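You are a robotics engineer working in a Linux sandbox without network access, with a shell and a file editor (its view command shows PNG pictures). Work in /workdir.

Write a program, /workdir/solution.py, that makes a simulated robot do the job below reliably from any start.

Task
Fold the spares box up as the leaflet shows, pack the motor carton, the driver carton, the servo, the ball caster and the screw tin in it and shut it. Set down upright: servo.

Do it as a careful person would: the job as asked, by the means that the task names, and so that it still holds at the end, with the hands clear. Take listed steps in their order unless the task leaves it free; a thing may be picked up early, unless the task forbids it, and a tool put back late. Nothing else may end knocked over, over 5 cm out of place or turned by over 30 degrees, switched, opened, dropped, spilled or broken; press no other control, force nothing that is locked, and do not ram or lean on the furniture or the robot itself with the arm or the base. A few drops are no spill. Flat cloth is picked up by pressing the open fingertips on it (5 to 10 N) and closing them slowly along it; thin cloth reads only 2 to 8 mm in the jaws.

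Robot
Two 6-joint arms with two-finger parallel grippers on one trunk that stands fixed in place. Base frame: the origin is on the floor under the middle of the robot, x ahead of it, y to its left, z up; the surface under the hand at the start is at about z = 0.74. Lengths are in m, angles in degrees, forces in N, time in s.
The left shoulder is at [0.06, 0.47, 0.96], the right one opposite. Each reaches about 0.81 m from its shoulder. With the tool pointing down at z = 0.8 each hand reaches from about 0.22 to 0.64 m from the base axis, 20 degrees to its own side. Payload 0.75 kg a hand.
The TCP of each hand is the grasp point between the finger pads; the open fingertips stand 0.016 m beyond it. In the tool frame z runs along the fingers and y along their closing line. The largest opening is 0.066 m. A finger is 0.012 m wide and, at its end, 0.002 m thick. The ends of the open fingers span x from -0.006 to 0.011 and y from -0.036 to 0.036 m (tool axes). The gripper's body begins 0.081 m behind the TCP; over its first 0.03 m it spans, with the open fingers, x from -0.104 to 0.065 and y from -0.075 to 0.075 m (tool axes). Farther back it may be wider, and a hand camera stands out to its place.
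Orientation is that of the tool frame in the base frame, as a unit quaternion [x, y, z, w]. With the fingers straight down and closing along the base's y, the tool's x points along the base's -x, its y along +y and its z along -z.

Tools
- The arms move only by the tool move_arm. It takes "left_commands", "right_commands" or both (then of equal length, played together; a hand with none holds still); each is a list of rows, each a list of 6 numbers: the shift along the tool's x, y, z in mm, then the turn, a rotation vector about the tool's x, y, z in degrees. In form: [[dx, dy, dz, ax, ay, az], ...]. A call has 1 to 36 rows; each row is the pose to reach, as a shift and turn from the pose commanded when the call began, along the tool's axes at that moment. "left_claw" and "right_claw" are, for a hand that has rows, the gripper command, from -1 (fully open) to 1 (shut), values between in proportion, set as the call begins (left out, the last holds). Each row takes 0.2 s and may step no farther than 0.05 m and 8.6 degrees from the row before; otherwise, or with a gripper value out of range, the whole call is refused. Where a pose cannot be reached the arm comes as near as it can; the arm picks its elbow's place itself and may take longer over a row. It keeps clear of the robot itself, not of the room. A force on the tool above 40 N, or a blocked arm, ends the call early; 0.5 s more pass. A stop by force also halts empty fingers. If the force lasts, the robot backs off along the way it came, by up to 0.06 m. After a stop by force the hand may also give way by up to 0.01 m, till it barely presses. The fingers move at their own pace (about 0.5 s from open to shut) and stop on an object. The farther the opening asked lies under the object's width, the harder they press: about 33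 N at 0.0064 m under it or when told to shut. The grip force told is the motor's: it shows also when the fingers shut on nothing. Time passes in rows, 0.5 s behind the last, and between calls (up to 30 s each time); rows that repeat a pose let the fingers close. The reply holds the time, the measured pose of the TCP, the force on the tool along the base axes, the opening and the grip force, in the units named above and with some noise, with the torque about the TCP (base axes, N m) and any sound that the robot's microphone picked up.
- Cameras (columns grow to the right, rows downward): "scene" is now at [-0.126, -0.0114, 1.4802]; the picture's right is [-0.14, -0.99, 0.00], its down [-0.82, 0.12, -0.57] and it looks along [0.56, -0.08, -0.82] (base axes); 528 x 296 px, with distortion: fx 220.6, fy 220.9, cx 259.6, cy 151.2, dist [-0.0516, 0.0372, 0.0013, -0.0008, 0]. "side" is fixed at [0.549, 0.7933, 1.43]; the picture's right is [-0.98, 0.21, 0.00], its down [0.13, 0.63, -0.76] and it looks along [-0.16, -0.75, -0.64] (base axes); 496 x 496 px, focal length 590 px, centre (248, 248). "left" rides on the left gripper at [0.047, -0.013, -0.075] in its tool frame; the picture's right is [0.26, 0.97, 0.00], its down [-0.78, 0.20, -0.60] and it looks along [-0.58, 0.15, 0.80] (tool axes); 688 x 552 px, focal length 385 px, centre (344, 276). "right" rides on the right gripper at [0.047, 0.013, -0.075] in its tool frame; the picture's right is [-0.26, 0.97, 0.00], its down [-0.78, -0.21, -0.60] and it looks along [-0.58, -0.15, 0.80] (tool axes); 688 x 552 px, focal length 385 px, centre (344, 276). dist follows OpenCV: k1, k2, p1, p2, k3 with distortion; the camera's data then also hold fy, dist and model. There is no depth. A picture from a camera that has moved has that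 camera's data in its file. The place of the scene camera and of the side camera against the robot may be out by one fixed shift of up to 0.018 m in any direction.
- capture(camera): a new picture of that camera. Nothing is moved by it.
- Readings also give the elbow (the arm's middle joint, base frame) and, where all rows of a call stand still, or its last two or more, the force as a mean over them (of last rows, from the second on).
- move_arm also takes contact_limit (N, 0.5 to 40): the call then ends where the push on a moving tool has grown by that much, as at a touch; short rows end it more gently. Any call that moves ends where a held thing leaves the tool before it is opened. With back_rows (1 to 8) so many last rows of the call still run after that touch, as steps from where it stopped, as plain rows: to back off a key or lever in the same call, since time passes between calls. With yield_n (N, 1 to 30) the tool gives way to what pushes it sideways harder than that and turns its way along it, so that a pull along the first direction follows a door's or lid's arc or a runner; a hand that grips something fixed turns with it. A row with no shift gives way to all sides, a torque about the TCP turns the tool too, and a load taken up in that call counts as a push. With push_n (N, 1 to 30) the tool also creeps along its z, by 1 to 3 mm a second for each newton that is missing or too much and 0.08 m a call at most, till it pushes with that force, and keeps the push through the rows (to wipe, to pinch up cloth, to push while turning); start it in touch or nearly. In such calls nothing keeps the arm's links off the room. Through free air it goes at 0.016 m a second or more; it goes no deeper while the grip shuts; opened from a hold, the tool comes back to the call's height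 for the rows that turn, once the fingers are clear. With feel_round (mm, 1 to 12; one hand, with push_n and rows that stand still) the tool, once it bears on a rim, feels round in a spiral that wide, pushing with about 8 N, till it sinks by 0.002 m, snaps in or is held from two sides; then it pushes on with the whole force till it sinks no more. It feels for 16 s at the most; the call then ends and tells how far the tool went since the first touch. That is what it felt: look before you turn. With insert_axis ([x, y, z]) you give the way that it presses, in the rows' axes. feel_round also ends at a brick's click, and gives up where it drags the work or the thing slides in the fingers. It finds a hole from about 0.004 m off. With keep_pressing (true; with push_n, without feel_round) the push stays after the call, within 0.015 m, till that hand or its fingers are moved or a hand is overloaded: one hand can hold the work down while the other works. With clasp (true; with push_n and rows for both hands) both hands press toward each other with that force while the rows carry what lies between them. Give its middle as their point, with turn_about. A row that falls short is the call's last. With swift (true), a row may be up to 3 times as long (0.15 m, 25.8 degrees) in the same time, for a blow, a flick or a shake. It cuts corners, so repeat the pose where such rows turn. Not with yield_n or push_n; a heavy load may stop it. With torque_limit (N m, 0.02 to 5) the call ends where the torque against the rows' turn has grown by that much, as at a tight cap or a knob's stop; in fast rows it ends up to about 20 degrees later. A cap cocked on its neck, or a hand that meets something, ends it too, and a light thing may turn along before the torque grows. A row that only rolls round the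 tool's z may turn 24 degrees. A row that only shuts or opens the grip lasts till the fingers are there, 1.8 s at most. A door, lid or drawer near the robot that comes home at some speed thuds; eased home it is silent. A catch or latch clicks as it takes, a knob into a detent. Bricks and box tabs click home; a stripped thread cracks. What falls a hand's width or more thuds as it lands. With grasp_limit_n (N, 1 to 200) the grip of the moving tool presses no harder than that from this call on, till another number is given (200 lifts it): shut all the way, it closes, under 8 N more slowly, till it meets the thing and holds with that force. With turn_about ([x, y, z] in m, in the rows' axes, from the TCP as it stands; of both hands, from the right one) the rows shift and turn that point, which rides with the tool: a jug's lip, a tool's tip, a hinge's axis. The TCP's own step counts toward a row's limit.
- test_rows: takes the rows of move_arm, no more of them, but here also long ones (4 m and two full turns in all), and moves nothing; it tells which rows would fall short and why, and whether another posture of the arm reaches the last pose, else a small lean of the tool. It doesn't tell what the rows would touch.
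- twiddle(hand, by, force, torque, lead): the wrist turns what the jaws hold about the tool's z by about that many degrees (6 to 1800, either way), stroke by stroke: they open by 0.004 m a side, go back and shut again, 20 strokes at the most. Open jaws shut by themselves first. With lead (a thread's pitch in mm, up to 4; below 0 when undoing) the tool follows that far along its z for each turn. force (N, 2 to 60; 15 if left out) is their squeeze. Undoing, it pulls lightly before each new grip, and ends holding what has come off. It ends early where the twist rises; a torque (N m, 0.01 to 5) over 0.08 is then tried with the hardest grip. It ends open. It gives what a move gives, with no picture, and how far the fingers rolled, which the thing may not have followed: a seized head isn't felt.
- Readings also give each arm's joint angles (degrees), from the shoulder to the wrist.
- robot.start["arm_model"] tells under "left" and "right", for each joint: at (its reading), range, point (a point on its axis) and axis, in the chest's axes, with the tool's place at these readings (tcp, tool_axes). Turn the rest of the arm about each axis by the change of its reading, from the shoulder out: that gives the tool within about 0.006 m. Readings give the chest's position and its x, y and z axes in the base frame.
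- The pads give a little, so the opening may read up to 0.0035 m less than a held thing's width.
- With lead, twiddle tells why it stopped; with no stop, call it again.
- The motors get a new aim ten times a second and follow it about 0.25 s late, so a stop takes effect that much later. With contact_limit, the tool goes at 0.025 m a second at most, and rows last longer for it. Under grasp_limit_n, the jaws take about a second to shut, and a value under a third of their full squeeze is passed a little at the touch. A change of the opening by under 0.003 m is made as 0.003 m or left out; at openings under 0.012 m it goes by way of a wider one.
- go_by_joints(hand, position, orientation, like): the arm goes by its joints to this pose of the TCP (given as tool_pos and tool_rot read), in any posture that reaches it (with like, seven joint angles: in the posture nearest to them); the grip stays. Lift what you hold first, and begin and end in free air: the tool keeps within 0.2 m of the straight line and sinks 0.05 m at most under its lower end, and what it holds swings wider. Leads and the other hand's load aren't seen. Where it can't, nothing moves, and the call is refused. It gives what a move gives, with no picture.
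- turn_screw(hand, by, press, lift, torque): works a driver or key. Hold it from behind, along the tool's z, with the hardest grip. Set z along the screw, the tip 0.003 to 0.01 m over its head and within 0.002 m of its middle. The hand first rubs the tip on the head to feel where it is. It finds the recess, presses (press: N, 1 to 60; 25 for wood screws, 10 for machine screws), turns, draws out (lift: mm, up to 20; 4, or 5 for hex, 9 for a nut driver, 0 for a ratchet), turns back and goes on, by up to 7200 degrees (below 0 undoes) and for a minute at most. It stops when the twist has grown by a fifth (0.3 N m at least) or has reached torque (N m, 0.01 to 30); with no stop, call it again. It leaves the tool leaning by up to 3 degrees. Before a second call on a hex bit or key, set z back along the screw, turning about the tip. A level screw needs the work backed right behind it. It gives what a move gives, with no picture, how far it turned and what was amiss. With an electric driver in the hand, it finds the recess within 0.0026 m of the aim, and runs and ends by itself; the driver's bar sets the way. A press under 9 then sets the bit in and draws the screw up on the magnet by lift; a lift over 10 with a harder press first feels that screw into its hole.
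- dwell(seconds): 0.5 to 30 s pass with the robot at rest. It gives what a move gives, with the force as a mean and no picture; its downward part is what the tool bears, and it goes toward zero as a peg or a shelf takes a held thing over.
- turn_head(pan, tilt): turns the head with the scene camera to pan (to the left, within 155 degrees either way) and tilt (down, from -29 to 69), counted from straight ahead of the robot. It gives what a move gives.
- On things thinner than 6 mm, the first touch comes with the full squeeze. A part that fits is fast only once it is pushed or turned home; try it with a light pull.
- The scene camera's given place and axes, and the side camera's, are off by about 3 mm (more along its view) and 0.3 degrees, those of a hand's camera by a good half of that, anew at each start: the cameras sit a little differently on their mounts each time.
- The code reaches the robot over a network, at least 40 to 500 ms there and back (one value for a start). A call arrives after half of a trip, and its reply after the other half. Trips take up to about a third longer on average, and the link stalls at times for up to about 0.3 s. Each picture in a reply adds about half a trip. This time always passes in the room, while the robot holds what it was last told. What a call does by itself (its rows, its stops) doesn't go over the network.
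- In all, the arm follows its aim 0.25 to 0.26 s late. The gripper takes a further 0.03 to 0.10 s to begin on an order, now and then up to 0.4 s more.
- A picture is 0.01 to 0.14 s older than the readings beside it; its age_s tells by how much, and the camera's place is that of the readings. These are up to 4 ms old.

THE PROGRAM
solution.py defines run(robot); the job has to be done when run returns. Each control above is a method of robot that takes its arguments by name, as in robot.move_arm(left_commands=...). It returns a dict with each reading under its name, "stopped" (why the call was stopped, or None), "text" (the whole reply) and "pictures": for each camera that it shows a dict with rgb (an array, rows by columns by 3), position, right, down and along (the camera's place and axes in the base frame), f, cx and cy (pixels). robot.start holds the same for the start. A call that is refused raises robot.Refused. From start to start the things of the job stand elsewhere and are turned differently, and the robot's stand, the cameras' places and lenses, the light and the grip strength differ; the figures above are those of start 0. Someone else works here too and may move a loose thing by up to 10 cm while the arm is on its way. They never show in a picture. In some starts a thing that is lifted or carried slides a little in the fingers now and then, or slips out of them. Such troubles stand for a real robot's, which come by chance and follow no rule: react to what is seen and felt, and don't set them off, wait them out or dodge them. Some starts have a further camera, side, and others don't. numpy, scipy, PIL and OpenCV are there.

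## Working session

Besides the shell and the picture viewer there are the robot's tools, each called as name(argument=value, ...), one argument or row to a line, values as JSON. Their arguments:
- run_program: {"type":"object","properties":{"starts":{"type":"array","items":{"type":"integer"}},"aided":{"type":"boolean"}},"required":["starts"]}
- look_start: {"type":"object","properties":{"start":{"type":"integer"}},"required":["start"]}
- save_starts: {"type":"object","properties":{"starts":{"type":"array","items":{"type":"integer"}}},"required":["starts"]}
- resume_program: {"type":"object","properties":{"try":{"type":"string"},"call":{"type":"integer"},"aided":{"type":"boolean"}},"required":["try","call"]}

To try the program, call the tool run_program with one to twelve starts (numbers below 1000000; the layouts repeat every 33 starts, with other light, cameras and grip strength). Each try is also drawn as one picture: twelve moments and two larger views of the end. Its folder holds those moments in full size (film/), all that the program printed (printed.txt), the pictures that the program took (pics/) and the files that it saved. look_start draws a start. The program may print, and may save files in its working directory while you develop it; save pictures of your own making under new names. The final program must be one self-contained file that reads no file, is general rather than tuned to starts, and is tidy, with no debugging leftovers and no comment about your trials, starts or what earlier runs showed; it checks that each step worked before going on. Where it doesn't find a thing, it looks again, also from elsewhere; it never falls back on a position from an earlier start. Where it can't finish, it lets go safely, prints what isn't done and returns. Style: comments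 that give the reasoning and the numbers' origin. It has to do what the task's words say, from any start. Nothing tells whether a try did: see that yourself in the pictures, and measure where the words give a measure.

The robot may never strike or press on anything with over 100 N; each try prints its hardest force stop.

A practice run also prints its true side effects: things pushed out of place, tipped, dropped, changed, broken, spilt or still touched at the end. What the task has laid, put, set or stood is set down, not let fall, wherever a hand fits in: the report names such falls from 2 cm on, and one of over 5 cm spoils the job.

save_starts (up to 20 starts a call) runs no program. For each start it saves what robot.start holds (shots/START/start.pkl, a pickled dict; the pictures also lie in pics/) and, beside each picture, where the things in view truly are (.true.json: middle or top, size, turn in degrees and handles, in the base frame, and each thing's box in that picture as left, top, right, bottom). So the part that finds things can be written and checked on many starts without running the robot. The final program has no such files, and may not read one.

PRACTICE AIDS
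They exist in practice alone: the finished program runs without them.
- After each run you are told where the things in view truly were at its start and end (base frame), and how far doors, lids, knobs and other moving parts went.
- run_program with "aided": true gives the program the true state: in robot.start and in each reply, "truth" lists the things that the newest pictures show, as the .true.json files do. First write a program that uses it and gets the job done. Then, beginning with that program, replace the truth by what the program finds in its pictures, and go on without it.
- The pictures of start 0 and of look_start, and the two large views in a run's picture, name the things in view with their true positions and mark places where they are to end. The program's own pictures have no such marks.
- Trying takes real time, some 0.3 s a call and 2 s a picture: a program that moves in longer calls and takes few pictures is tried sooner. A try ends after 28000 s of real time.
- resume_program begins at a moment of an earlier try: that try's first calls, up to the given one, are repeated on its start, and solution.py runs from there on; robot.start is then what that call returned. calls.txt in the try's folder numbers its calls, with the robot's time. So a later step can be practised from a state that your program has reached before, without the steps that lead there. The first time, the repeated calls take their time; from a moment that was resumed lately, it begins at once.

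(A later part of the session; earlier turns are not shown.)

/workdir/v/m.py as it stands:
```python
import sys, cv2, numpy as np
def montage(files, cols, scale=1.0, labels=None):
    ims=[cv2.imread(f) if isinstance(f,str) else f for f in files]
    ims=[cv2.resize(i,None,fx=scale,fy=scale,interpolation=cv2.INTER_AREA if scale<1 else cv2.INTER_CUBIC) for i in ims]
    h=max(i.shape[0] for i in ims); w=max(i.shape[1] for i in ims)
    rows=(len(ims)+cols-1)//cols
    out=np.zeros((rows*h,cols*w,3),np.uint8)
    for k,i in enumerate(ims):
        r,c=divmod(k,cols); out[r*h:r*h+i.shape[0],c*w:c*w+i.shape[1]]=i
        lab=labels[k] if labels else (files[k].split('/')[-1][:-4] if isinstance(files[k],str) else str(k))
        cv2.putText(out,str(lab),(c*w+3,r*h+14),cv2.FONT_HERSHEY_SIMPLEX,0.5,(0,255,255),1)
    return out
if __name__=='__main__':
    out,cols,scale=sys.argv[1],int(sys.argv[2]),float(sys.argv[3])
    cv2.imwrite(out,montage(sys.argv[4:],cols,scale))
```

View /workdir/v/a.png

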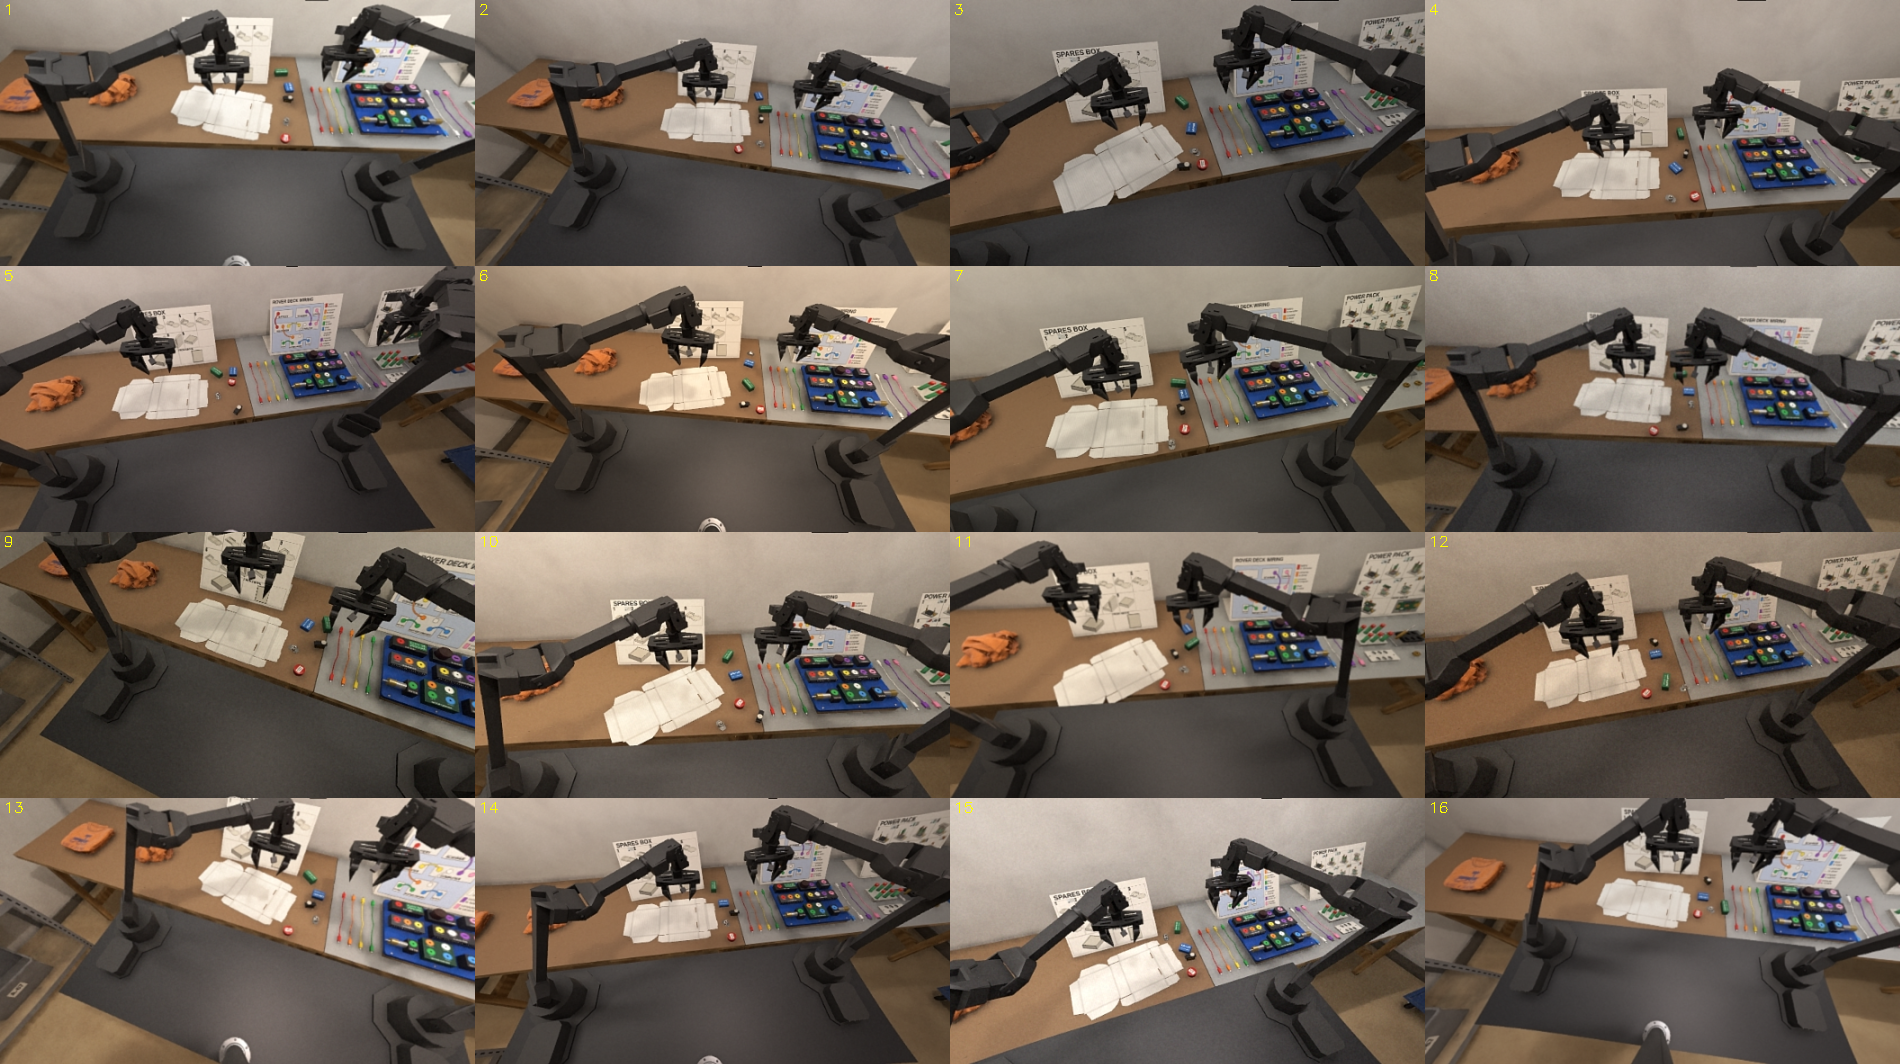

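View /workdir/v/b.png

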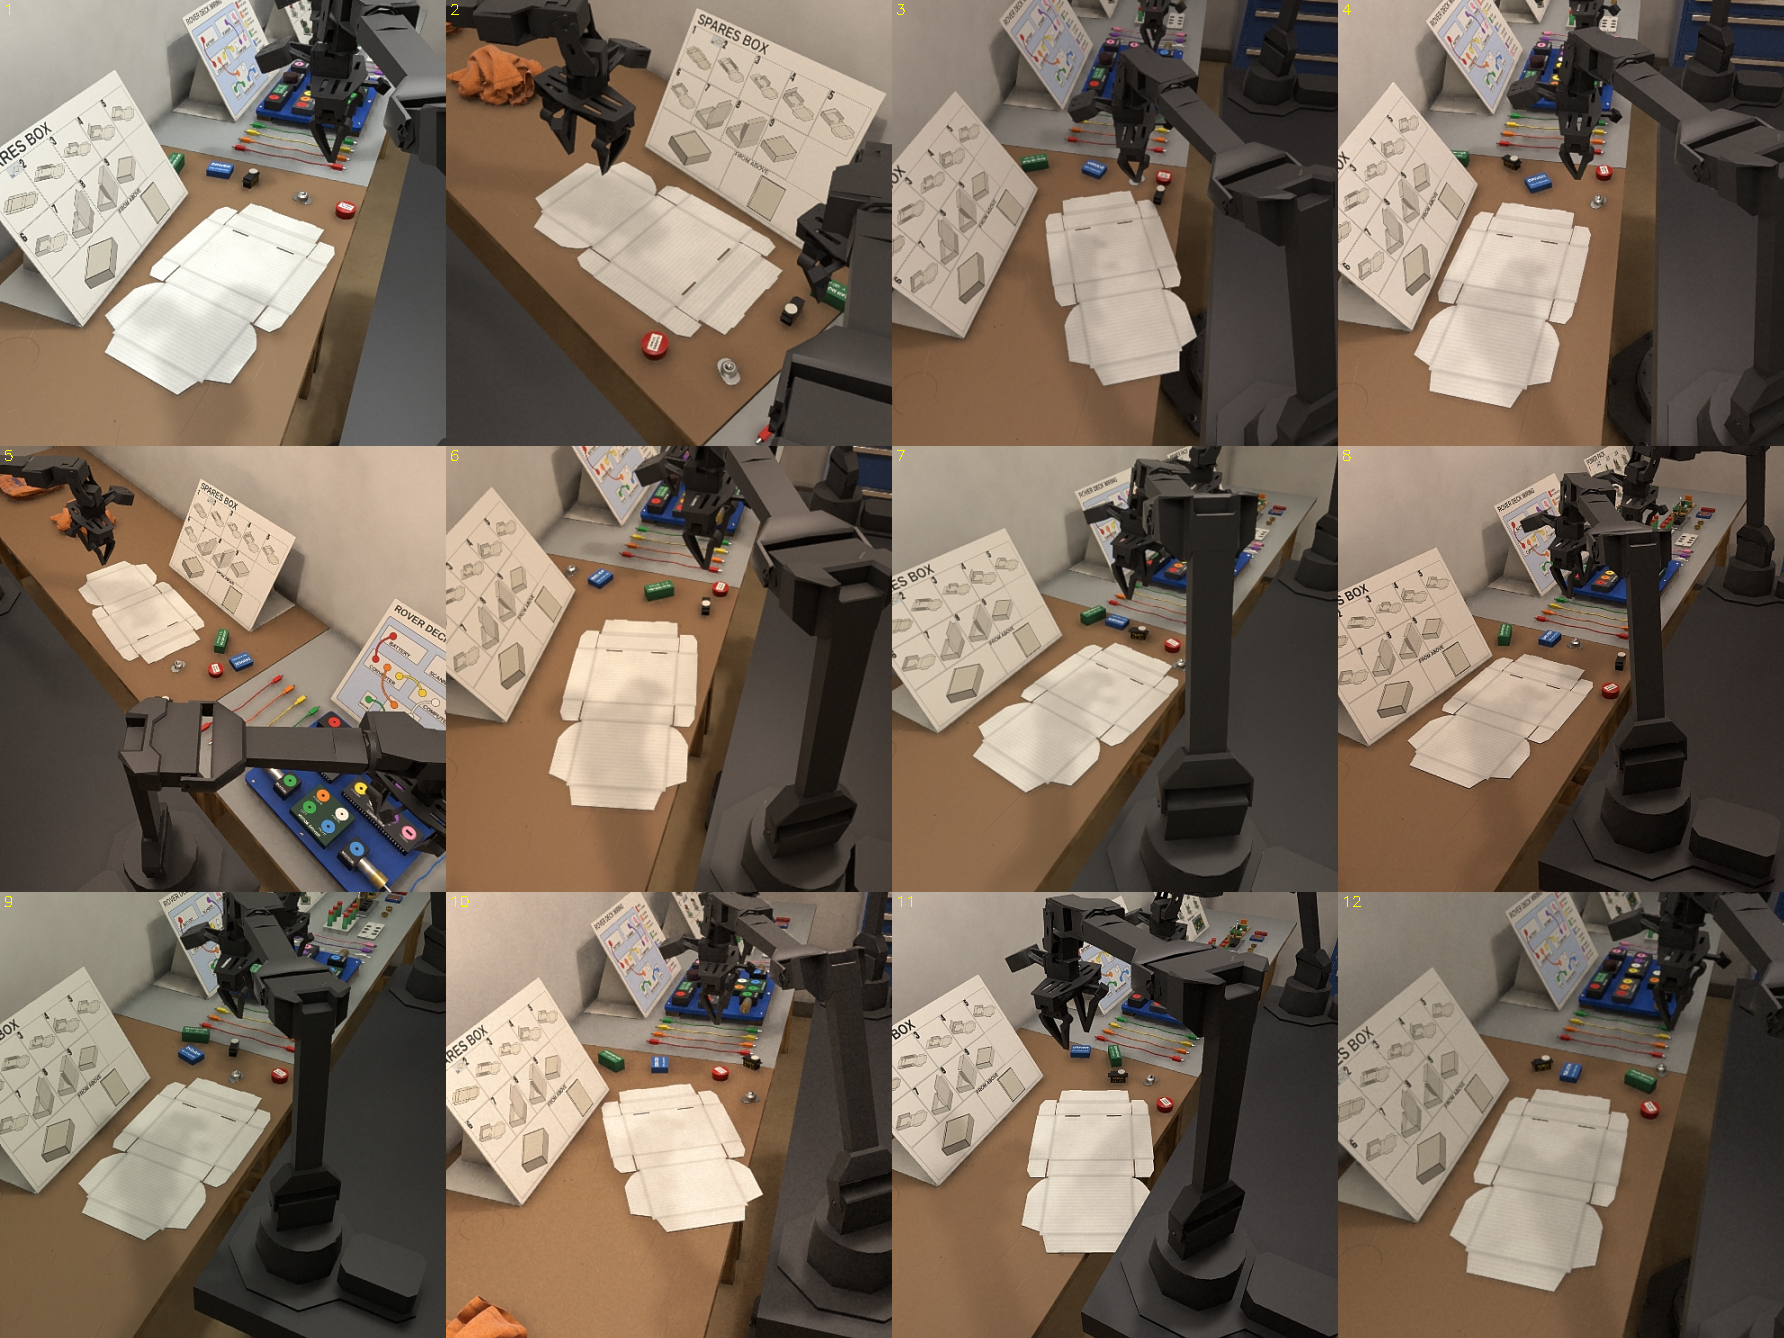

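```bash
cd /workdir; cat > solution.py <<'EOF'
import numpy as np, pickle, time, os, sys
from scipy.spatial.transform import Rotation as Rot
def run(robot):
    print(dir(robot)); print(os.getcwd())
    s=robot.start
    print(s.keys())
    for t in s.get('truth',[]): print(t)
    cmd={h:(np.array(s[h+'_tool_pos']),Rot.from_quat(s[h+'_tool_rot'])) for h in('left','right')}
    def go(h,p,R,**k):
        p0,R0=cmd[h]; p=np.array(p)
        d=R0.inv().apply(p-p0); rv=(R0.inv()*R).as_rotvec(degrees=True)
        n=int(max(np.linalg.norm(d)/0.03,np.linalg.norm(rv)/7))+1
        rows=[list(d*1000*(i+1)/n)+list(rv*(i+1)/n) for i in range(n)]
        rows+=[rows[-1]]*2
        r=robot.move_arm(**{h+'_commands':rows},**k)
        cmd[h]=(p,R)
        print('cmd',p,R.as_quat()); print(r['text']); print(r.keys(), r['pictures'].keys())
        return r
    D=Rot.from_quat([0,1,0,0])
    go('left',[0.45,0.15,0.95],Rot.from_euler('y',-15,degrees=True)*D,left_claw=1)
    r=robot.capture(camera='left'); print(r['text'])
    go('left',[0.53,0.18,0.93],Rot.from_euler('y',-25,degrees=True)*D)
    r=robot.capture(camera='left')
    go('left',[0.53,0.05,0.93],Rot.from_euler('y',-25,degrees=True)*D)
    r=robot.capture(camera='left')
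    go('left',[0.35,0.15,0.93],Rot.from_euler('y',25,degrees=True)*D)
    r=robot.capture(camera='left')
    go('left',[0.35,0.05,0.90],Rot.from_euler('y',25,degrees=True)*D)
    r=robot.capture(camera='left')
    for t in r.get('truth',[]): print(t)
EOF
```

```text
(no output)
```

run_program(
  starts=[0],
  aided=true,
)

```text
start 0: the program ran to its end; ended at 12 s after 10 calls; force stops 0; side effects: none; picture: runs/003_start0/film.png
truly, at the start (base frame, m): spares box middle [0.387, 0.093, 0.741], turned -21.0 degrees; motor carton middle [0.637, -0.116, 0.755], turned 4.0 degrees; spares box inside top [0.388, 0.095, 0.743], turned -21.0 degrees; driver carton middle [0.627, -0.183, 0.749], turned 158.0 degrees; servo middle [0.398, -0.131, 0.755], turned -71.0 degrees; ball caster middle [0.308, -0.104, 0.751], turned -174.0 degrees; screw tin middle [0.315, -0.173, 0.75], turned 165.0 degrees; red plug middle [0.331, -0.28, 0.746], turned -90.0 degrees; red lead middle [0.455, -0.282, 0.743]; spares box inner wall middle [0.334, -0.048, 0.741], turned to 0.0 degrees (shut 90.0, open 0.0); orange plug middle [0.331, -0.325, 0.746], turned -90.0 degrees; spares box wall top middle [0.343, -0.024, 0.741], turned to -0.0 degrees (shut 90.0, open 0.0); spares box right front ear middle [0.458, -0.042, 0.741], turned to -0.0 degrees (shut 90.0, open 0.0); orange lead middle [0.455, -0.327, 0.743]; spares box front wall middle [0.352, 0.0, 0.741], turned to -0.0 degrees (shut 90.0, open 0.0); yellow plug middle [0.331, -0.37, 0.746], turned -90.0 degrees
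truly, at the end (base frame, m): spares box middle [0.387, 0.093, 0.741], turned -21.0 degrees; motor carton middle [0.637, -0.116, 0.755], turned 4.0 degrees; spares box inside top [0.388, 0.095, 0.743], turned -21.0 degrees; driver carton middle [0.627, -0.183, 0.749], turned 158.0 degrees; servo middle [0.398, -0.131, 0.755], turned -71.0 degrees; ball caster middle [0.308, -0.104, 0.751], turned -174.0 degrees; screw tin middle [0.315, -0.173, 0.75], turned 165.0 degrees; spares box front wall middle [0.352, 0.0, 0.741], turned to -0.0 degrees (shut 90.0, open 0.0); spares box wall top middle [0.343, -0.024, 0.741], turned to -0.0 degrees (shut 90.0, open 0.0); spares box inner wall middle [0.334, -0.048, 0.741], turned to 0.0 degrees (shut 90.0, open 0.0); spares box left side middle [0.28, 0.133, 0.741], turned to 0.0 degrees (shut 90.0, open 0.0); spares box left front ear middle [0.245, 0.038, 0.741], turned to -0.0 degrees (shut 90.0, open 0.0); spares box right side middle [0.494, 0.053, 0.741], turned to 0.0 degrees (shut 90.0, open 0.0); spares box right front ear middle [0.458, -0.042, 0.741], turned to -0.0 degrees (shut 90.0, open 0.0); spares box back wall middle [0.422, 0.186, 0.741], turned to -0.0 degrees (shut 90.0, open 0.0); spares box left back ear middle [0.315, 0.225, 0.741], turned to 0.0 degrees (shut 90.0, open 0.0)
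truly, parts that move: spares box inner wall turns from 90 (shut) to 0 (open) degrees: 0 at the start, 0 to 0 on the way, 0 at the end; spares box wall top turns from 90 (shut) to 0 (open) degrees: -0 at the start, -0 to -0 on the way, -0 at the end; spares box right front ear turns from 90 (shut) to 0 (open) degrees: -0 at the start, -0 to -0 on the way, -0 at the end; spares box front wall turns from 90 (shut) to 0 (open) degrees: -0 at the start, -0 to -0 on the way, -0 at the end; spares box back wall turns from 90 (shut) to 0 (open) degrees: -0 at the start, -0 to -0 on the way, -0 at the end; spares box right back ear turns from 90 (shut) to 0 (open) degrees: 0 at the start, 0 to 0 on the way, 0 at the end; spares box right side turns from 90 (shut) to 0 (open) degrees: 0 at the start, 0 to 0 on the way, 0 at the end; spares box lid turns from 90 (shut) to 0 (open) degrees: 0 at the start, 0 to 0 on the way, 0 at the end
: 0, 'foot_top_z': [0.74, 0.77]}
{'name': 'spares box inside', 'top': [0.388, 0.095, 0.743], 'size': [0.156, 0.116], 'yaw': -21.0}
{'name': 'driver carton', 'centre': [0.627, -0.183, 0.749], 'size': [0.055, 0.042, 0.018], 'yaw': 158.0, 'tilt': 0, 'foot_top_z': [0.74, 0.758]}
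{'name': 'servo', 'centre': [0.398, -0.131, 0.755], 'size': [0.054, 0.02, 0.031], 'yaw': -71.0, 'tilt': 0, 'foot_top_z': [0.74, 0.771]}
{'name': 'ball caster', 'centre': [0.308, -0.104, 0.751], 'size': [0.046, 0.026, 0.022], 'yaw': -174.0, 'tilt': 0, 'foot_top_z': [0.74, 0.762]}
{'name': 'screw tin', 'centre': [0.315, -0.173, 0.75], 'size': [0.042, 0.042, 0.02], 'yaw': 165.0, 'tilt': 0, 'foot_top_z': [0.74, 0.76]}
{'name': 'spares box front wall', 'centre': [0.352, 0.0, 0.741], 'moves': 'turns', 'axis': [-0.94, 0.35, 0.0], 'pivot': [0.36, 0.021, 0.741], 'now': -0.0, 'shut_open': [90.0, 0.0]}
{'name': 'spares box wall top', 'centre': [0.343, -0.024, 0.741], 'moves': 'turns', 'axis': [-0.94, 0.35, 0.0], 'pivot': [0.344, -0.021, 0.741], 'now': -0.0, 'shut_open': [90.0, 0.0]}
{'name': 'spares box inner wall', 'centre': [0.334, -0.048, 0.741], 'handles': [[0.329, -0.061, 0.741]], 'moves': 'turns', 'axis': [-0.94, 0.35, 0.0], 'pivot': [0.342, -0.027, 0.741], 'now': 0.0, 'shut_open': [90.0, 0.0]}
{'name': 'spares box left side', 'centre': [0.28, 0.133, 0.741], 'moves': 'turns', 'axis': [0.35, 0.94, 0.0], 'pivot': [0.302, 0.125, 0.741], 'now': 0.0, 'shut_open': [90.0, 0.0]}
{'name': 'spares box left front ear', 'centre': [0.245, 0.038, 0.741], 'handles': [[0.246, 0.014, 0.741]], 'moves': 'turns', 'axis': [-0.94, 0.35, 0.0], 'pivot': [0.254, 0.065, 0.741], 'now': -0.0, 'shut_open': [90.0, 0.0]}
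{'name': 'spares box right side', 'centre': [0.494, 0.053, 0.741], 'moves': 'turns', 'axis': [-0.35, -0.94, 0.0], 'pivot': [0.473, 0.061, 0.741], 'now': 0.0, 'shut_open': [90.0, 0.0]}
{'name': 'spares box right front ear', 'centre': [0.458, -0.042, 0.741], 'handles': [[0.446, -0.062, 0.741]], 'moves': 'turns', 'axis': [-0.94, 0.35, 0.0], 'pivot': [0.469, -0.016, 0.741], 'now': -0.0, 'shut_open': [90.0, 0.0]}
{'name': 'spares box back wall', 'centre': [0.422, 0.186, 0.741], 'moves': 'turns', 'axis': [0.94, -0.35, 0.0], 'pivot': [0.414, 0.165, 0.741], 'now': -0.0, 'shut_open': [90.0, 0.0]}
{'name': 'spares box left back ear', 'centre': [0.315, 0.225, 0.741], 'handles': [[0.33, 0.24, 0.741]], 'moves': 'turns', 'axis': [0.94, -0.35, 0.0], 'pivot': [0.306, 0.202, 0.741], 'now': 0.0, 'shut_open': [90.0, 0.0]}
```

```bash
cd /workdir; ls -R runs/003_start0; cat runs/003_start0/calls.txt | cut -c1-300; grep -v "^{" runs/003_start0/printed.txt | head -60; python3 v/m.py v/a.png 3 0.9 runs/003_start0/pics/*left.png
```

```text
runs/003_start0:
calls.txt
film
film.png
pics
printed.txt
solution.py

runs/003_start0/film:
00_0s.png
01_0s.png
02_7s.png
03_7s.png
04_7s.png
05_7s.png
06_12s.png
07_12s.png
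08_12s.png
09_12s.png
10_12s.png
11_12s.png

runs/003_start0/pics:
000_left.json
000_left.png
000_right.json
000_right.png
000_scene.json
000_scene.png
000_side.json
000_side.png
002_left.json
002_left.png
004_left.json
004_left.png
007_left.json
007_left.png
009_left.json
009_left.png
011_left.json
011_left.png
1 2.6 s move_arm
2 2.8 s capture
3 4.5 s move_arm
4 4.6 s capture
5 6.8 s move_arm
6 7.0 s capture
7 9.7 s move_arm
8 9.8 s capture
9 11.8 s move_arm
10 11.9 s capture
['Refused', '__class__', '__delattr__', '__dict__', '__dir__', '__doc__', '__eq__', '__firstlineno__', '__format__', '__ge__', '__getattr__', '__getattribute__', '__getstate__', '__gt__', '__hash__', '__init__', '__init_subclass__', '__le__', '__lt__', '__module__', '__ne__', '__new__', '__reduce__', '__reduce_ex__', '__repr__', '__setattr__', '__sizeof__', '__static_attributes__', '__str__', '__subclasshook__', '__weakref__', '_answer', '_n', 'start']
/workdir/runs/003_start0
dict_keys(['stopped', 'text', 'clock', 'left_tool_pos', 'left_tool_rot', 'left_contact_force', 'left_moment', 'left_width', 'left_grip_force', 'left_joint angles', 'left_elbow', 'right_tool_pos', 'right_tool_rot', 'right_contact_force', 'right_moment', 'right_width', 'right_grip_force', 'right_joint angles', 'right_elbow', 'chest position', 'chest axes', 'head pan, tilt', 'truth', 'pictures', 'arm_model'])
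cmd [0.45 0.15 0.95] [0.         0.99144486 0.         0.13052619]
clock: 2.6
left_tool_pos: [0.4484, 0.1484, 0.9579]
left_tool_rot: [0.001, 0.991, -0.007, 0.131]
left_contact_force: [1.0, -2.0, 5.9]
left_mean force: [1.47, -2.56, 5.43]
left_moment: [0.14, 0.33, 0.12]
left_width: 0.0
left_grip_force: 25.6
left_joint angles: [43.4, 22.6, 0.0, 79.5, -10.5, 66.7, 46.5]
left_elbow: [0.1841, 0.3531, 1.2139]
right_tool_pos: [0.375, -0.1841, 0.9896]
right_tool_rot: [-0.001, 1.0, -0.004, -0.004]
right_contact_force: [2.5, 2.5, 2.3]
right_mean force: [3.27, 2.62, 2.4]
right_moment: [-0.18, 0.29, 0.01]
right_width: 0.066
right_grip_force: 0.0
right_joint angles: [42.2, 14.3, 0.0, 84.7, 0.0, 81.8, 42.1]
right_elbow: [0.1579, -0.3809, 1.2361]
left joints allow a turn about the tool's z of: [220.0, -120.0]
chest position: [-0.0, 0.0001, 0.9601]
chest axes: [[1.0, 0.0, 0.0], [0.0, 1.0, 0.0], [0.0, 0.0, 1.0]]
head pan, tilt: [-8.0, 55.5]
dict_keys(['stopped', 'text', 'clock', 'left_tool_pos', 'left_tool_rot', 'left_contact_force', 'left_mean force', 'left_moment', 'left_width', 'left_grip_force', 'left_joint angles', 'left_elbow', 'right_tool_pos', 'right_tool_rot', 'right_contact_force', 'right_mean force', 'right_moment', 'right_width', 'right_grip_force', 'right_joint angles', 'right_elbow', "left joints allow a turn about the tool's z of", 'chest position', 'chest axes', 'head pan, tilt', 'truth', 'pictures']) dict_keys([])
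taken
cmd [0.53 0.18 0.93] [0.         0.97629601 0.         0.21643961]
clock: 4.5
left_tool_pos: [0.526, 0.1803, 0.9332]
left_tool_rot: [0.0, 0.977, -0.004, 0.212]
left_contact_force: [-8.1, 4.6, 1.6]
left_mean force: [-12.74, 9.12, -0.87]
left_moment: [0.12, 0.27, 0.09]
left_width: 0.0
left_grip_force: 25.7
left_joint angles: [36.9, 27.5, 0.0, 78.7, -17.2, 54.8, 44.5]
left_elbow: [0.2129, 0.3552, 1.199]
right_tool_pos: [0.375, -0.1841, 0.9894]
right_tool_rot: [-0.001, 1.0, -0.004, -0.004]
right_contact_force: [2.7, 1.9, 1.7]
right_mean force: [2.61, 1.91, 2.04]
right_moment: [-0.16, 0.23, -0.01]
right_width: 0.066
right_grip_force: 0.0
right_joint angles: [42.2, 14.3, 0.0, 84.7, 0.0, 81.7, 42.1]
right_elbow: [0.1579, -0.3809, 1.2361]
left joints allow a turn about the tool's z of: [220.0, -130.0]
chest position: [-0.0, 0.0001, 0.9601]
chest axes: [[1.0, 0.0, 0.0], [0.0, 1.0, 0.0], [0.0, 0.0, 1.0]]
head pan, tilt: [-8.0, 55.5]
dict_keys(['stopped', 'text', 'clock', 'left_tool_pos', 'left_tool_rot', 'left_contact_force', 'left_mean force', 'left_moment', 'left_width', 'left_grip_force', 'left_joint angles', 'left_elbow', 'right_tool_pos', 'right_tool_rot', 'right_contact_force', 'right_mean force', 'right_moment', 'right_width', 'right_grip_force', 'right_joint angles', 'right_elbow', "left joints allow a turn about the tool's z of", 'chest position', 'chest axes', 'head pan, tilt', 'truth', 'pictures']) dict_keys([])
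cmd [0.53 0.05 0.93] [0.         0.97629601 0.         0.21643961]
clock: 6.8
left_tool_pos: [0.5278, 0.0513, 0.9341]
left_tool_rot: [-0.001, 0.977, -0.004, 0.214]
left_contact_force: [-20.1, 22.5, -4.5]
left_mean force: [-17.79, 19.74, -3.81]
```

View /workdir/v/a.png

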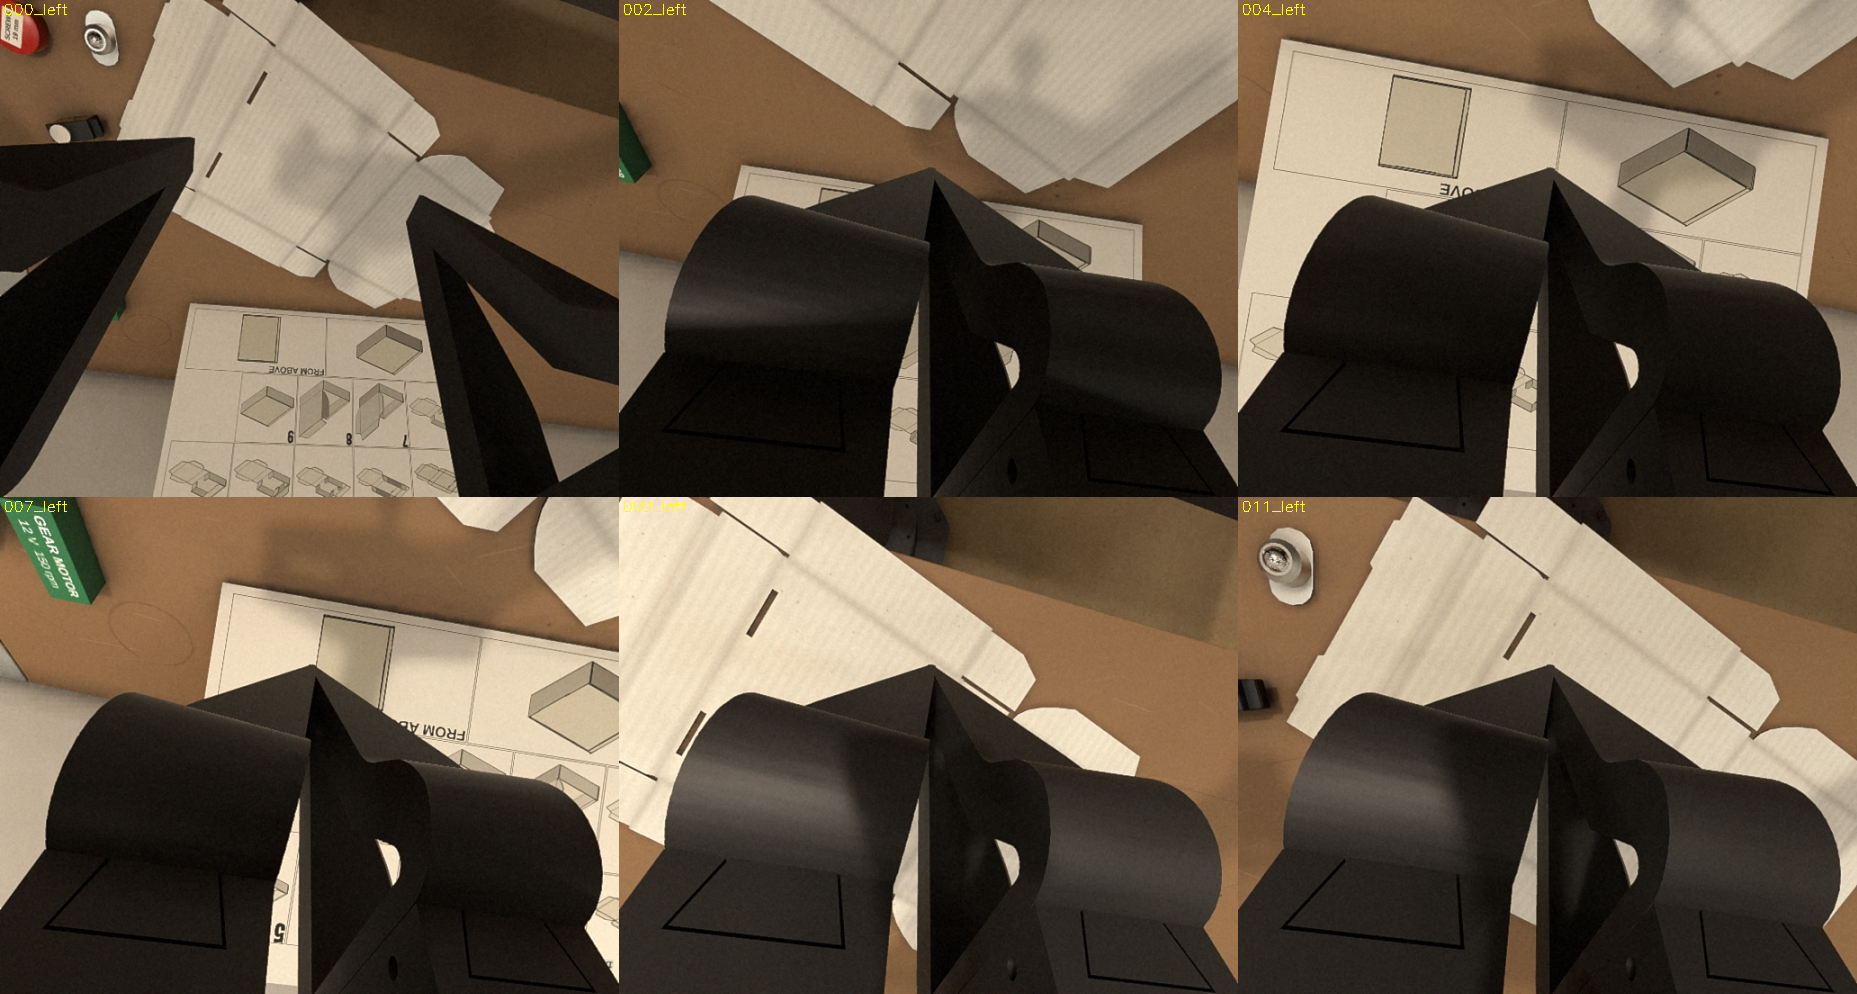

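```bash
cd /workdir; cat > solution.py <<'EOF'
import numpy as np, pickle, time, os, sys
from scipy.spatial.transform import Rotation as Rot
def run(robot):
    s=robot.start
    cmd={h:(np.array(s[h+'_tool_pos']),Rot.from_quat(s[h+'_tool_rot'])) for h in('left','right')}
    log=[s]
    def go(h,p,R,**k):
        p0,R0=cmd[h]; p=np.array(p)
        d=R0.inv().apply(p-p0); rv=(R0.inv()*R).as_rotvec(degrees=True)
        n=int(max(np.linalg.norm(d)/0.03,np.linalg.norm(rv)/7))+1
        rows=[list(d*1000*(i+1)/n)+list(rv*(i+1)/n) for i in range(n)]
        rows+=[rows[-1]]*2
        r=robot.move_arm(**{h+'_commands':rows},**k)
        cmd[h]=(p,R); log.append(r)
        return r
    def cap(c):
        r=robot.capture(camera=c); log.append(r); return r
    D=Rot.from_quat([0,1,0,0])
    go('left',[0.50,0.10,1.0],Rot.from_euler('y',-25,degrees=True)*D)
    cap('left')
    go('left',[0.54,0.14,1.03],Rot.from_euler('y',-35,degrees=True)*D)
    cap('left')
    go('left',[0.54,0.02,1.03],Rot.from_euler('y',-35,degrees=True)*D)
    cap('left')
    go('left',[0.42,0.15,1.0],Rot.from_euler('y',10,degrees=True)*D)
    cap('left')
    go('left',[0.42,0.25,0.95],Rot.from_euler('y',10,degrees=True)*D)
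    cap('left')
    go('left',[0.40,0.05,0.95],Rot.from_euler('y',10,degrees=True)*D)
    cap('left')
    go('left',[0.25,0.5,1.0],D)
    go('right',[0.25,-0.5,1.0],D)
    log.append(robot.turn_head(pan=12,tilt=50))
    cap('scene');cap('side')
    pickle.dump(log,open('log.pkl','wb'))
EOF
```

```text
(no output)
```

run_program(
  starts=[26],
  aided=true,
)

```text
start 26: the program ran to its end; ended at 26 s after 17 calls; force stops 0; side effects: none; picture: runs/004_start26/film.png
truly, at the start (base frame, m): spares box middle [0.434, 0.098, 0.741], turned 0.0 degrees; motor carton middle [0.628, -0.105, 0.755], turned -30.0 degrees; spares box inside top [0.434, 0.1, 0.743], turned 0.0 degrees; driver carton middle [0.487, -0.131, 0.749], turned -140.0 degrees; servo middle [0.382, -0.158, 0.755], turned -71.0 degrees; ball caster middle [0.292, -0.205, 0.751], turned -53.0 degrees; screw tin middle [0.321, -0.109, 0.75], turned -80.0 degrees; red plug middle [0.331, -0.28, 0.746], turned -90.0 degrees; orange plug middle [0.331, -0.325, 0.746], turned -90.0 degrees; red lead middle [0.455, -0.282, 0.743]; orange lead middle [0.455, -0.327, 0.743]; yellow plug middle [0.331, -0.37, 0.746], turned -90.0 degrees; spares box inner wall middle [0.436, -0.052, 0.741], turned to 0.0 degrees (shut 90.0, open 0.0); yellow lead middle [0.455, -0.372, 0.743]; spares box left side middle [0.32, 0.097, 0.741], turned to 0.0 degrees (shut 90.0, open 0.0); spares box wall top middle [0.435, -0.027, 0.741], turned to -0.0 degrees (shut 90.0, open 0.0)
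truly, at the end (base frame, m): spares box middle [0.434, 0.098, 0.741], turned 0.0 degrees; motor carton middle [0.628, -0.105, 0.755], turned -30.0 degrees; spares box inside top [0.434, 0.1, 0.743], turned 0.0 degrees; driver carton middle [0.487, -0.131, 0.749], turned -140.0 degrees; servo middle [0.382, -0.158, 0.755], turned -71.0 degrees; ball caster middle [0.292, -0.205, 0.751], turned -53.0 degrees; screw tin middle [0.321, -0.109, 0.75], turned -80.0 degrees; green plug middle [0.331, -0.415, 0.746], turned -90.0 degrees; yellow plug middle [0.331, -0.37, 0.746], turned -90.0 degrees; orange plug middle [0.331, -0.325, 0.746], turned -90.0 degrees; green lead middle [0.455, -0.417, 0.743]; red plug middle [0.331, -0.28, 0.746], turned -90.0 degrees; spares box lid flap middle [0.432, 0.381, 0.741], turned to 0.0 degrees (shut 90.0, open 0.0); yellow lead middle [0.455, -0.372, 0.743]; spares box left lid wing middle [0.329, 0.294, 0.741], turned to 0.0 degrees (shut 90.0, open 0.0); orange lead middle [0.455, -0.327, 0.743]
truly, parts that move: spares box inner wall turns from 90 (shut) to 0 (open) degrees: 0 at the start, 0 to 0 on the way, 0 at the end; spares box left side turns from 90 (shut) to 0 (open) degrees: 0 at the start, 0 to 0 on the way, 0 at the end; spares box wall top turns from 90 (shut) to 0 (open) degrees: -0 at the start, -0 to -0 on the way, -0 at the end; spares box right side turns from 90 (shut) to 0 (open) degrees: 0 at the start, 0 to 0 on the way, 0 at the end; spares box right back ear turns from 90 (shut) to 0 (open) degrees: 0 at the start, 0 to 0 on the way, 0 at the end; spares box right front ear turns from 90 (shut) to 0 (open) degrees: -0 at the start, -0 to -0 on the way, -0 at the end; spares box back wall turns from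 90 (shut) to 0 (open) degrees: -0 at the start, -0 to -0 on the way, -0 at the end; spares box left back ear turns from 90 (shut) to 0 (open) degrees: 0 at the start, 0 to 0 on the way, 0 at the end
```

```bash
cd /workdir; python3 - <<'EOF'
import pickle,numpy as np,cv2,sys
sys.path.insert(0,'v')
from m import *
L=pickle.load(open('runs/004_start26/log.pkl','rb'))
th={}
for r in L:
    print(len(r.get('truth',[])),end=' ')
    for t in r.get('truth',[]):
        if 'box' in t['name']: th[t['name']]=t
print()
for t in th.values(): print({k:v for k,v in t.items() if k!='box'})
ims=[r['pictures']['left']['rgb'][::-1,::-1,::-1].copy() for r in L[1:] if 'left' in r['pictures']]
cv2.imwrite('v/a.png',montage(ims[:3],3,0.95))
cv2.imwrite('v/b.png',montage(ims[3:],3,0.95))
EOF
```

```text
16 16 16 16 16 16 16 16 16 16 16 16 16 16 16 16 16 16 
{'name': 'spares box', 'centre': [0.434, 0.098, 0.741], 'size': [0.183, 0.153, 0.003], 'yaw': 0.0, 'tilt': 0, 'foot_top_z': [0.74, 0.743]}
{'name': 'spares box inside', 'top': [0.434, 0.1, 0.743], 'size': [0.156, 0.116], 'yaw': 0.0}
{'name': 'spares box inner wall', 'centre': [0.436, -0.052, 0.741], 'handles': [[0.436, -0.067, 0.741]], 'moves': 'turns', 'axis': [-1.0, -0.01, 0.0], 'pivot': [0.435, -0.03, 0.741], 'now': 0.0, 'shut_open': [90.0, 0.0]}
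{'name': 'spares box left side', 'centre': [0.32, 0.097, 0.741], 'moves': 'turns', 'axis': [-0.01, 1.0, 0.0], 'pivot': [0.343, 0.098, 0.741], 'now': 0.0, 'shut_open': [90.0, 0.0]}
{'name': 'spares box wall top', 'centre': [0.435, -0.027, 0.741], 'moves': 'turns', 'axis': [-1.0, -0.01, 0.0], 'pivot': [0.435, -0.023, 0.741], 'now': -0.0, 'shut_open': [90.0, 0.0]}
{'name': 'spares box right side', 'centre': [0.549, 0.099, 0.741], 'moves': 'turns', 'axis': [0.01, -1.0, 0.0], 'pivot': [0.526, 0.099, 0.741], 'now': 0.0, 'shut_open': [90.0, 0.0]}
{'name': 'spares box right back ear', 'centre': [0.548, 0.198, 0.741], 'handles': [[0.543, 0.217, 0.741]], 'moves': 'turns', 'axis': [1.0, 0.01, 0.0], 'pivot': [0.549, 0.172, 0.741], 'now': 0.0, 'shut_open': [90.0, 0.0]}
{'name': 'spares box right front ear', 'centre': [0.549, -0.003, 0.741], 'handles': [[0.545, -0.025, 0.741]], 'moves': 'turns', 'axis': [-1.0, -0.01, 0.0], 'pivot': [0.55, 0.026, 0.741], 'now': -0.0, 'shut_open': [90.0, 0.0]}
{'name': 'spares box back wall', 'centre': [0.434, 0.197, 0.741], 'moves': 'turns', 'axis': [1.0, 0.01, 0.0], 'pivot': [0.434, 0.175, 0.741], 'now': -0.0, 'shut_open': [90.0, 0.0]}
{'name': 'spares box left back ear', 'centre': [0.32, 0.196, 0.741], 'handles': [[0.329, 0.215, 0.741]], 'moves': 'turns', 'axis': [1.0, 0.01, 0.0], 'pivot': [0.319, 0.171, 0.741], 'now': 0.0, 'shut_open': [90.0, 0.0]}
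{'name': 'spares box lid', 'centre': [0.433, 0.291, 0.741], 'moves': 'turns', 'axis': [1.0, 0.01, 0.0], 'pivot': [0.434, 0.22, 0.741], 'now': 0.0, 'shut_open': [90.0, 0.0]}
{'name': 'spares box left lid wing', 'centre': [0.329, 0.294, 0.741], 'handles': [[0.317, 0.304, 0.741]], 'moves': 'turns', 'axis': [-0.01, 1.0, 0.0], 'pivot': [0.346, 0.291, 0.741], 'now': 0.0, 'shut_open': [90.0, 0.0]}
{'name': 'spares box lid flap', 'centre': [0.432, 0.381, 0.741], 'handles': [[0.432, 0.392, 0.741]], 'moves': 'turns', 'axis': [1.0, 0.01, 0.0], 'pivot': [0.433, 0.363, 0.741], 'now': 0.0, 'shut_open': [90.0, 0.0]}
{'name': 'spares box right lid wing', 'centre': [0.537, 0.295, 0.741], 'handles': [[0.549, 0.305, 0.741]], 'moves': 'turns', 'axis': [0.01, -1.0, 0.0], 'pivot': [0.52, 0.292, 0.741], 'now': 0.0, 'shut_open': [90.0, 0.0]}
{'name': 'spares box front wall', 'centre': [0.435, -0.001, 0.741], 'moves': 'turns', 'axis': [-1.0, -0.01, 0.0], 'pivot': [0.435, 0.022, 0.741], 'now': -0.0, 'shut_open': [90.0, 0.0]}
{'name': 'spares box left front ear', 'centre': [0.321, -0.004, 0.741], 'handles': [[0.331, -0.027, 0.741]], 'moves': 'turns', 'axis': [-1.0, -0.01, 0.0], 'pivot': [0.32, 0.024, 0.741], 'now': -0.0, 'shut_open': [90.0, 0.0]}
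```

View /workdir/v/a.png

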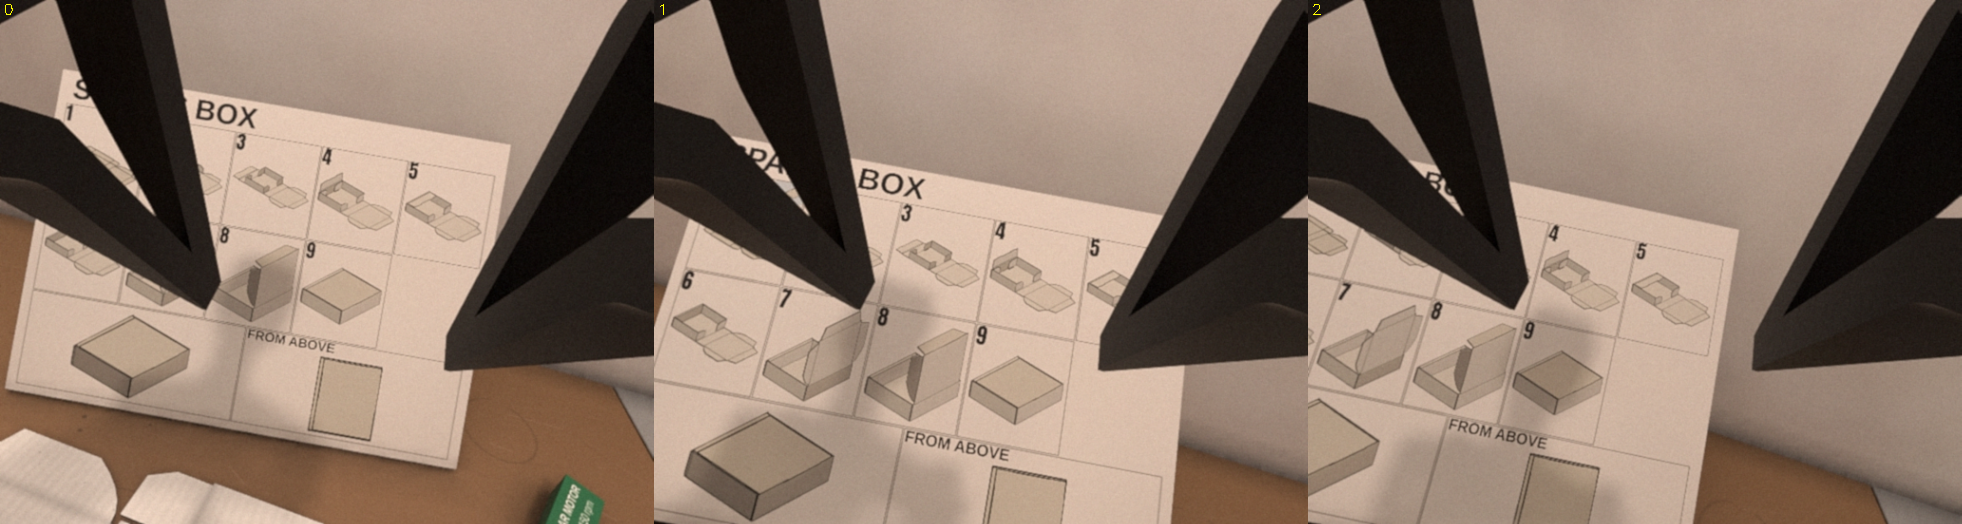

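```bash
cd /workdir; cat > v/g.py <<'EOF'
import numpy as np, cv2
def project(p,P):
    P=np.asarray(P,float); d=P-p['position']
    x=d@p['right'];y=d@p['down'];z=d@p['along']
    x=x/z;y=y/z
    if 'dist' in p:
        k1,k2,p1,p2,k3=p['dist']; r=x*x+y*y; g=1+k1*r+k2*r*r+k3*r**3
        x,y=x*g+2*p1*x*y+p2*(r+2*x*x), y*g+p1*(r+2*y*y)+2*p2*x*y
    return np.stack([p['f']*x+p['cx'],p.get('fy',p['f'])*y+p['cy']],-1)
def ortho(p,x0,x1,y0,y1,z,res):
    # image up = +x, left = +y
    xs=np.arange(x1,x0,-res); ys=np.arange(y1,y0,-res)
    X,Y=np.meshgrid(xs,ys,indexing='ij')
    uv=project(p,np.stack([X,Y,np.full_like(X,z)],-1)).astype(np.float32)
    return cv2.remap(p['rgb'][...,::-1].copy(),uv[...,0]-0.5,uv[...,1]-0.5,cv2.INTER_CUBIC)
EOF
python3 - <<'EOF'
import pickle,numpy as np,cv2,sys
sys.path.insert(0,'v')
from m import *; from g import *
L=pickle.load(open('runs/004_start26/log.pkl','rb'))
ps=[p for r in L[1:] for p in r['pictures'].values()]
ims=[ortho(p,0.26,0.62,-0.14,0.44,0.743,0.0006) for p in ps[3:]]
cv2.imwrite('v/a.png',montage([ims[0],ims[2],ims[3],ims[4]],2,1))
EOF
```

```text
(no output)
```

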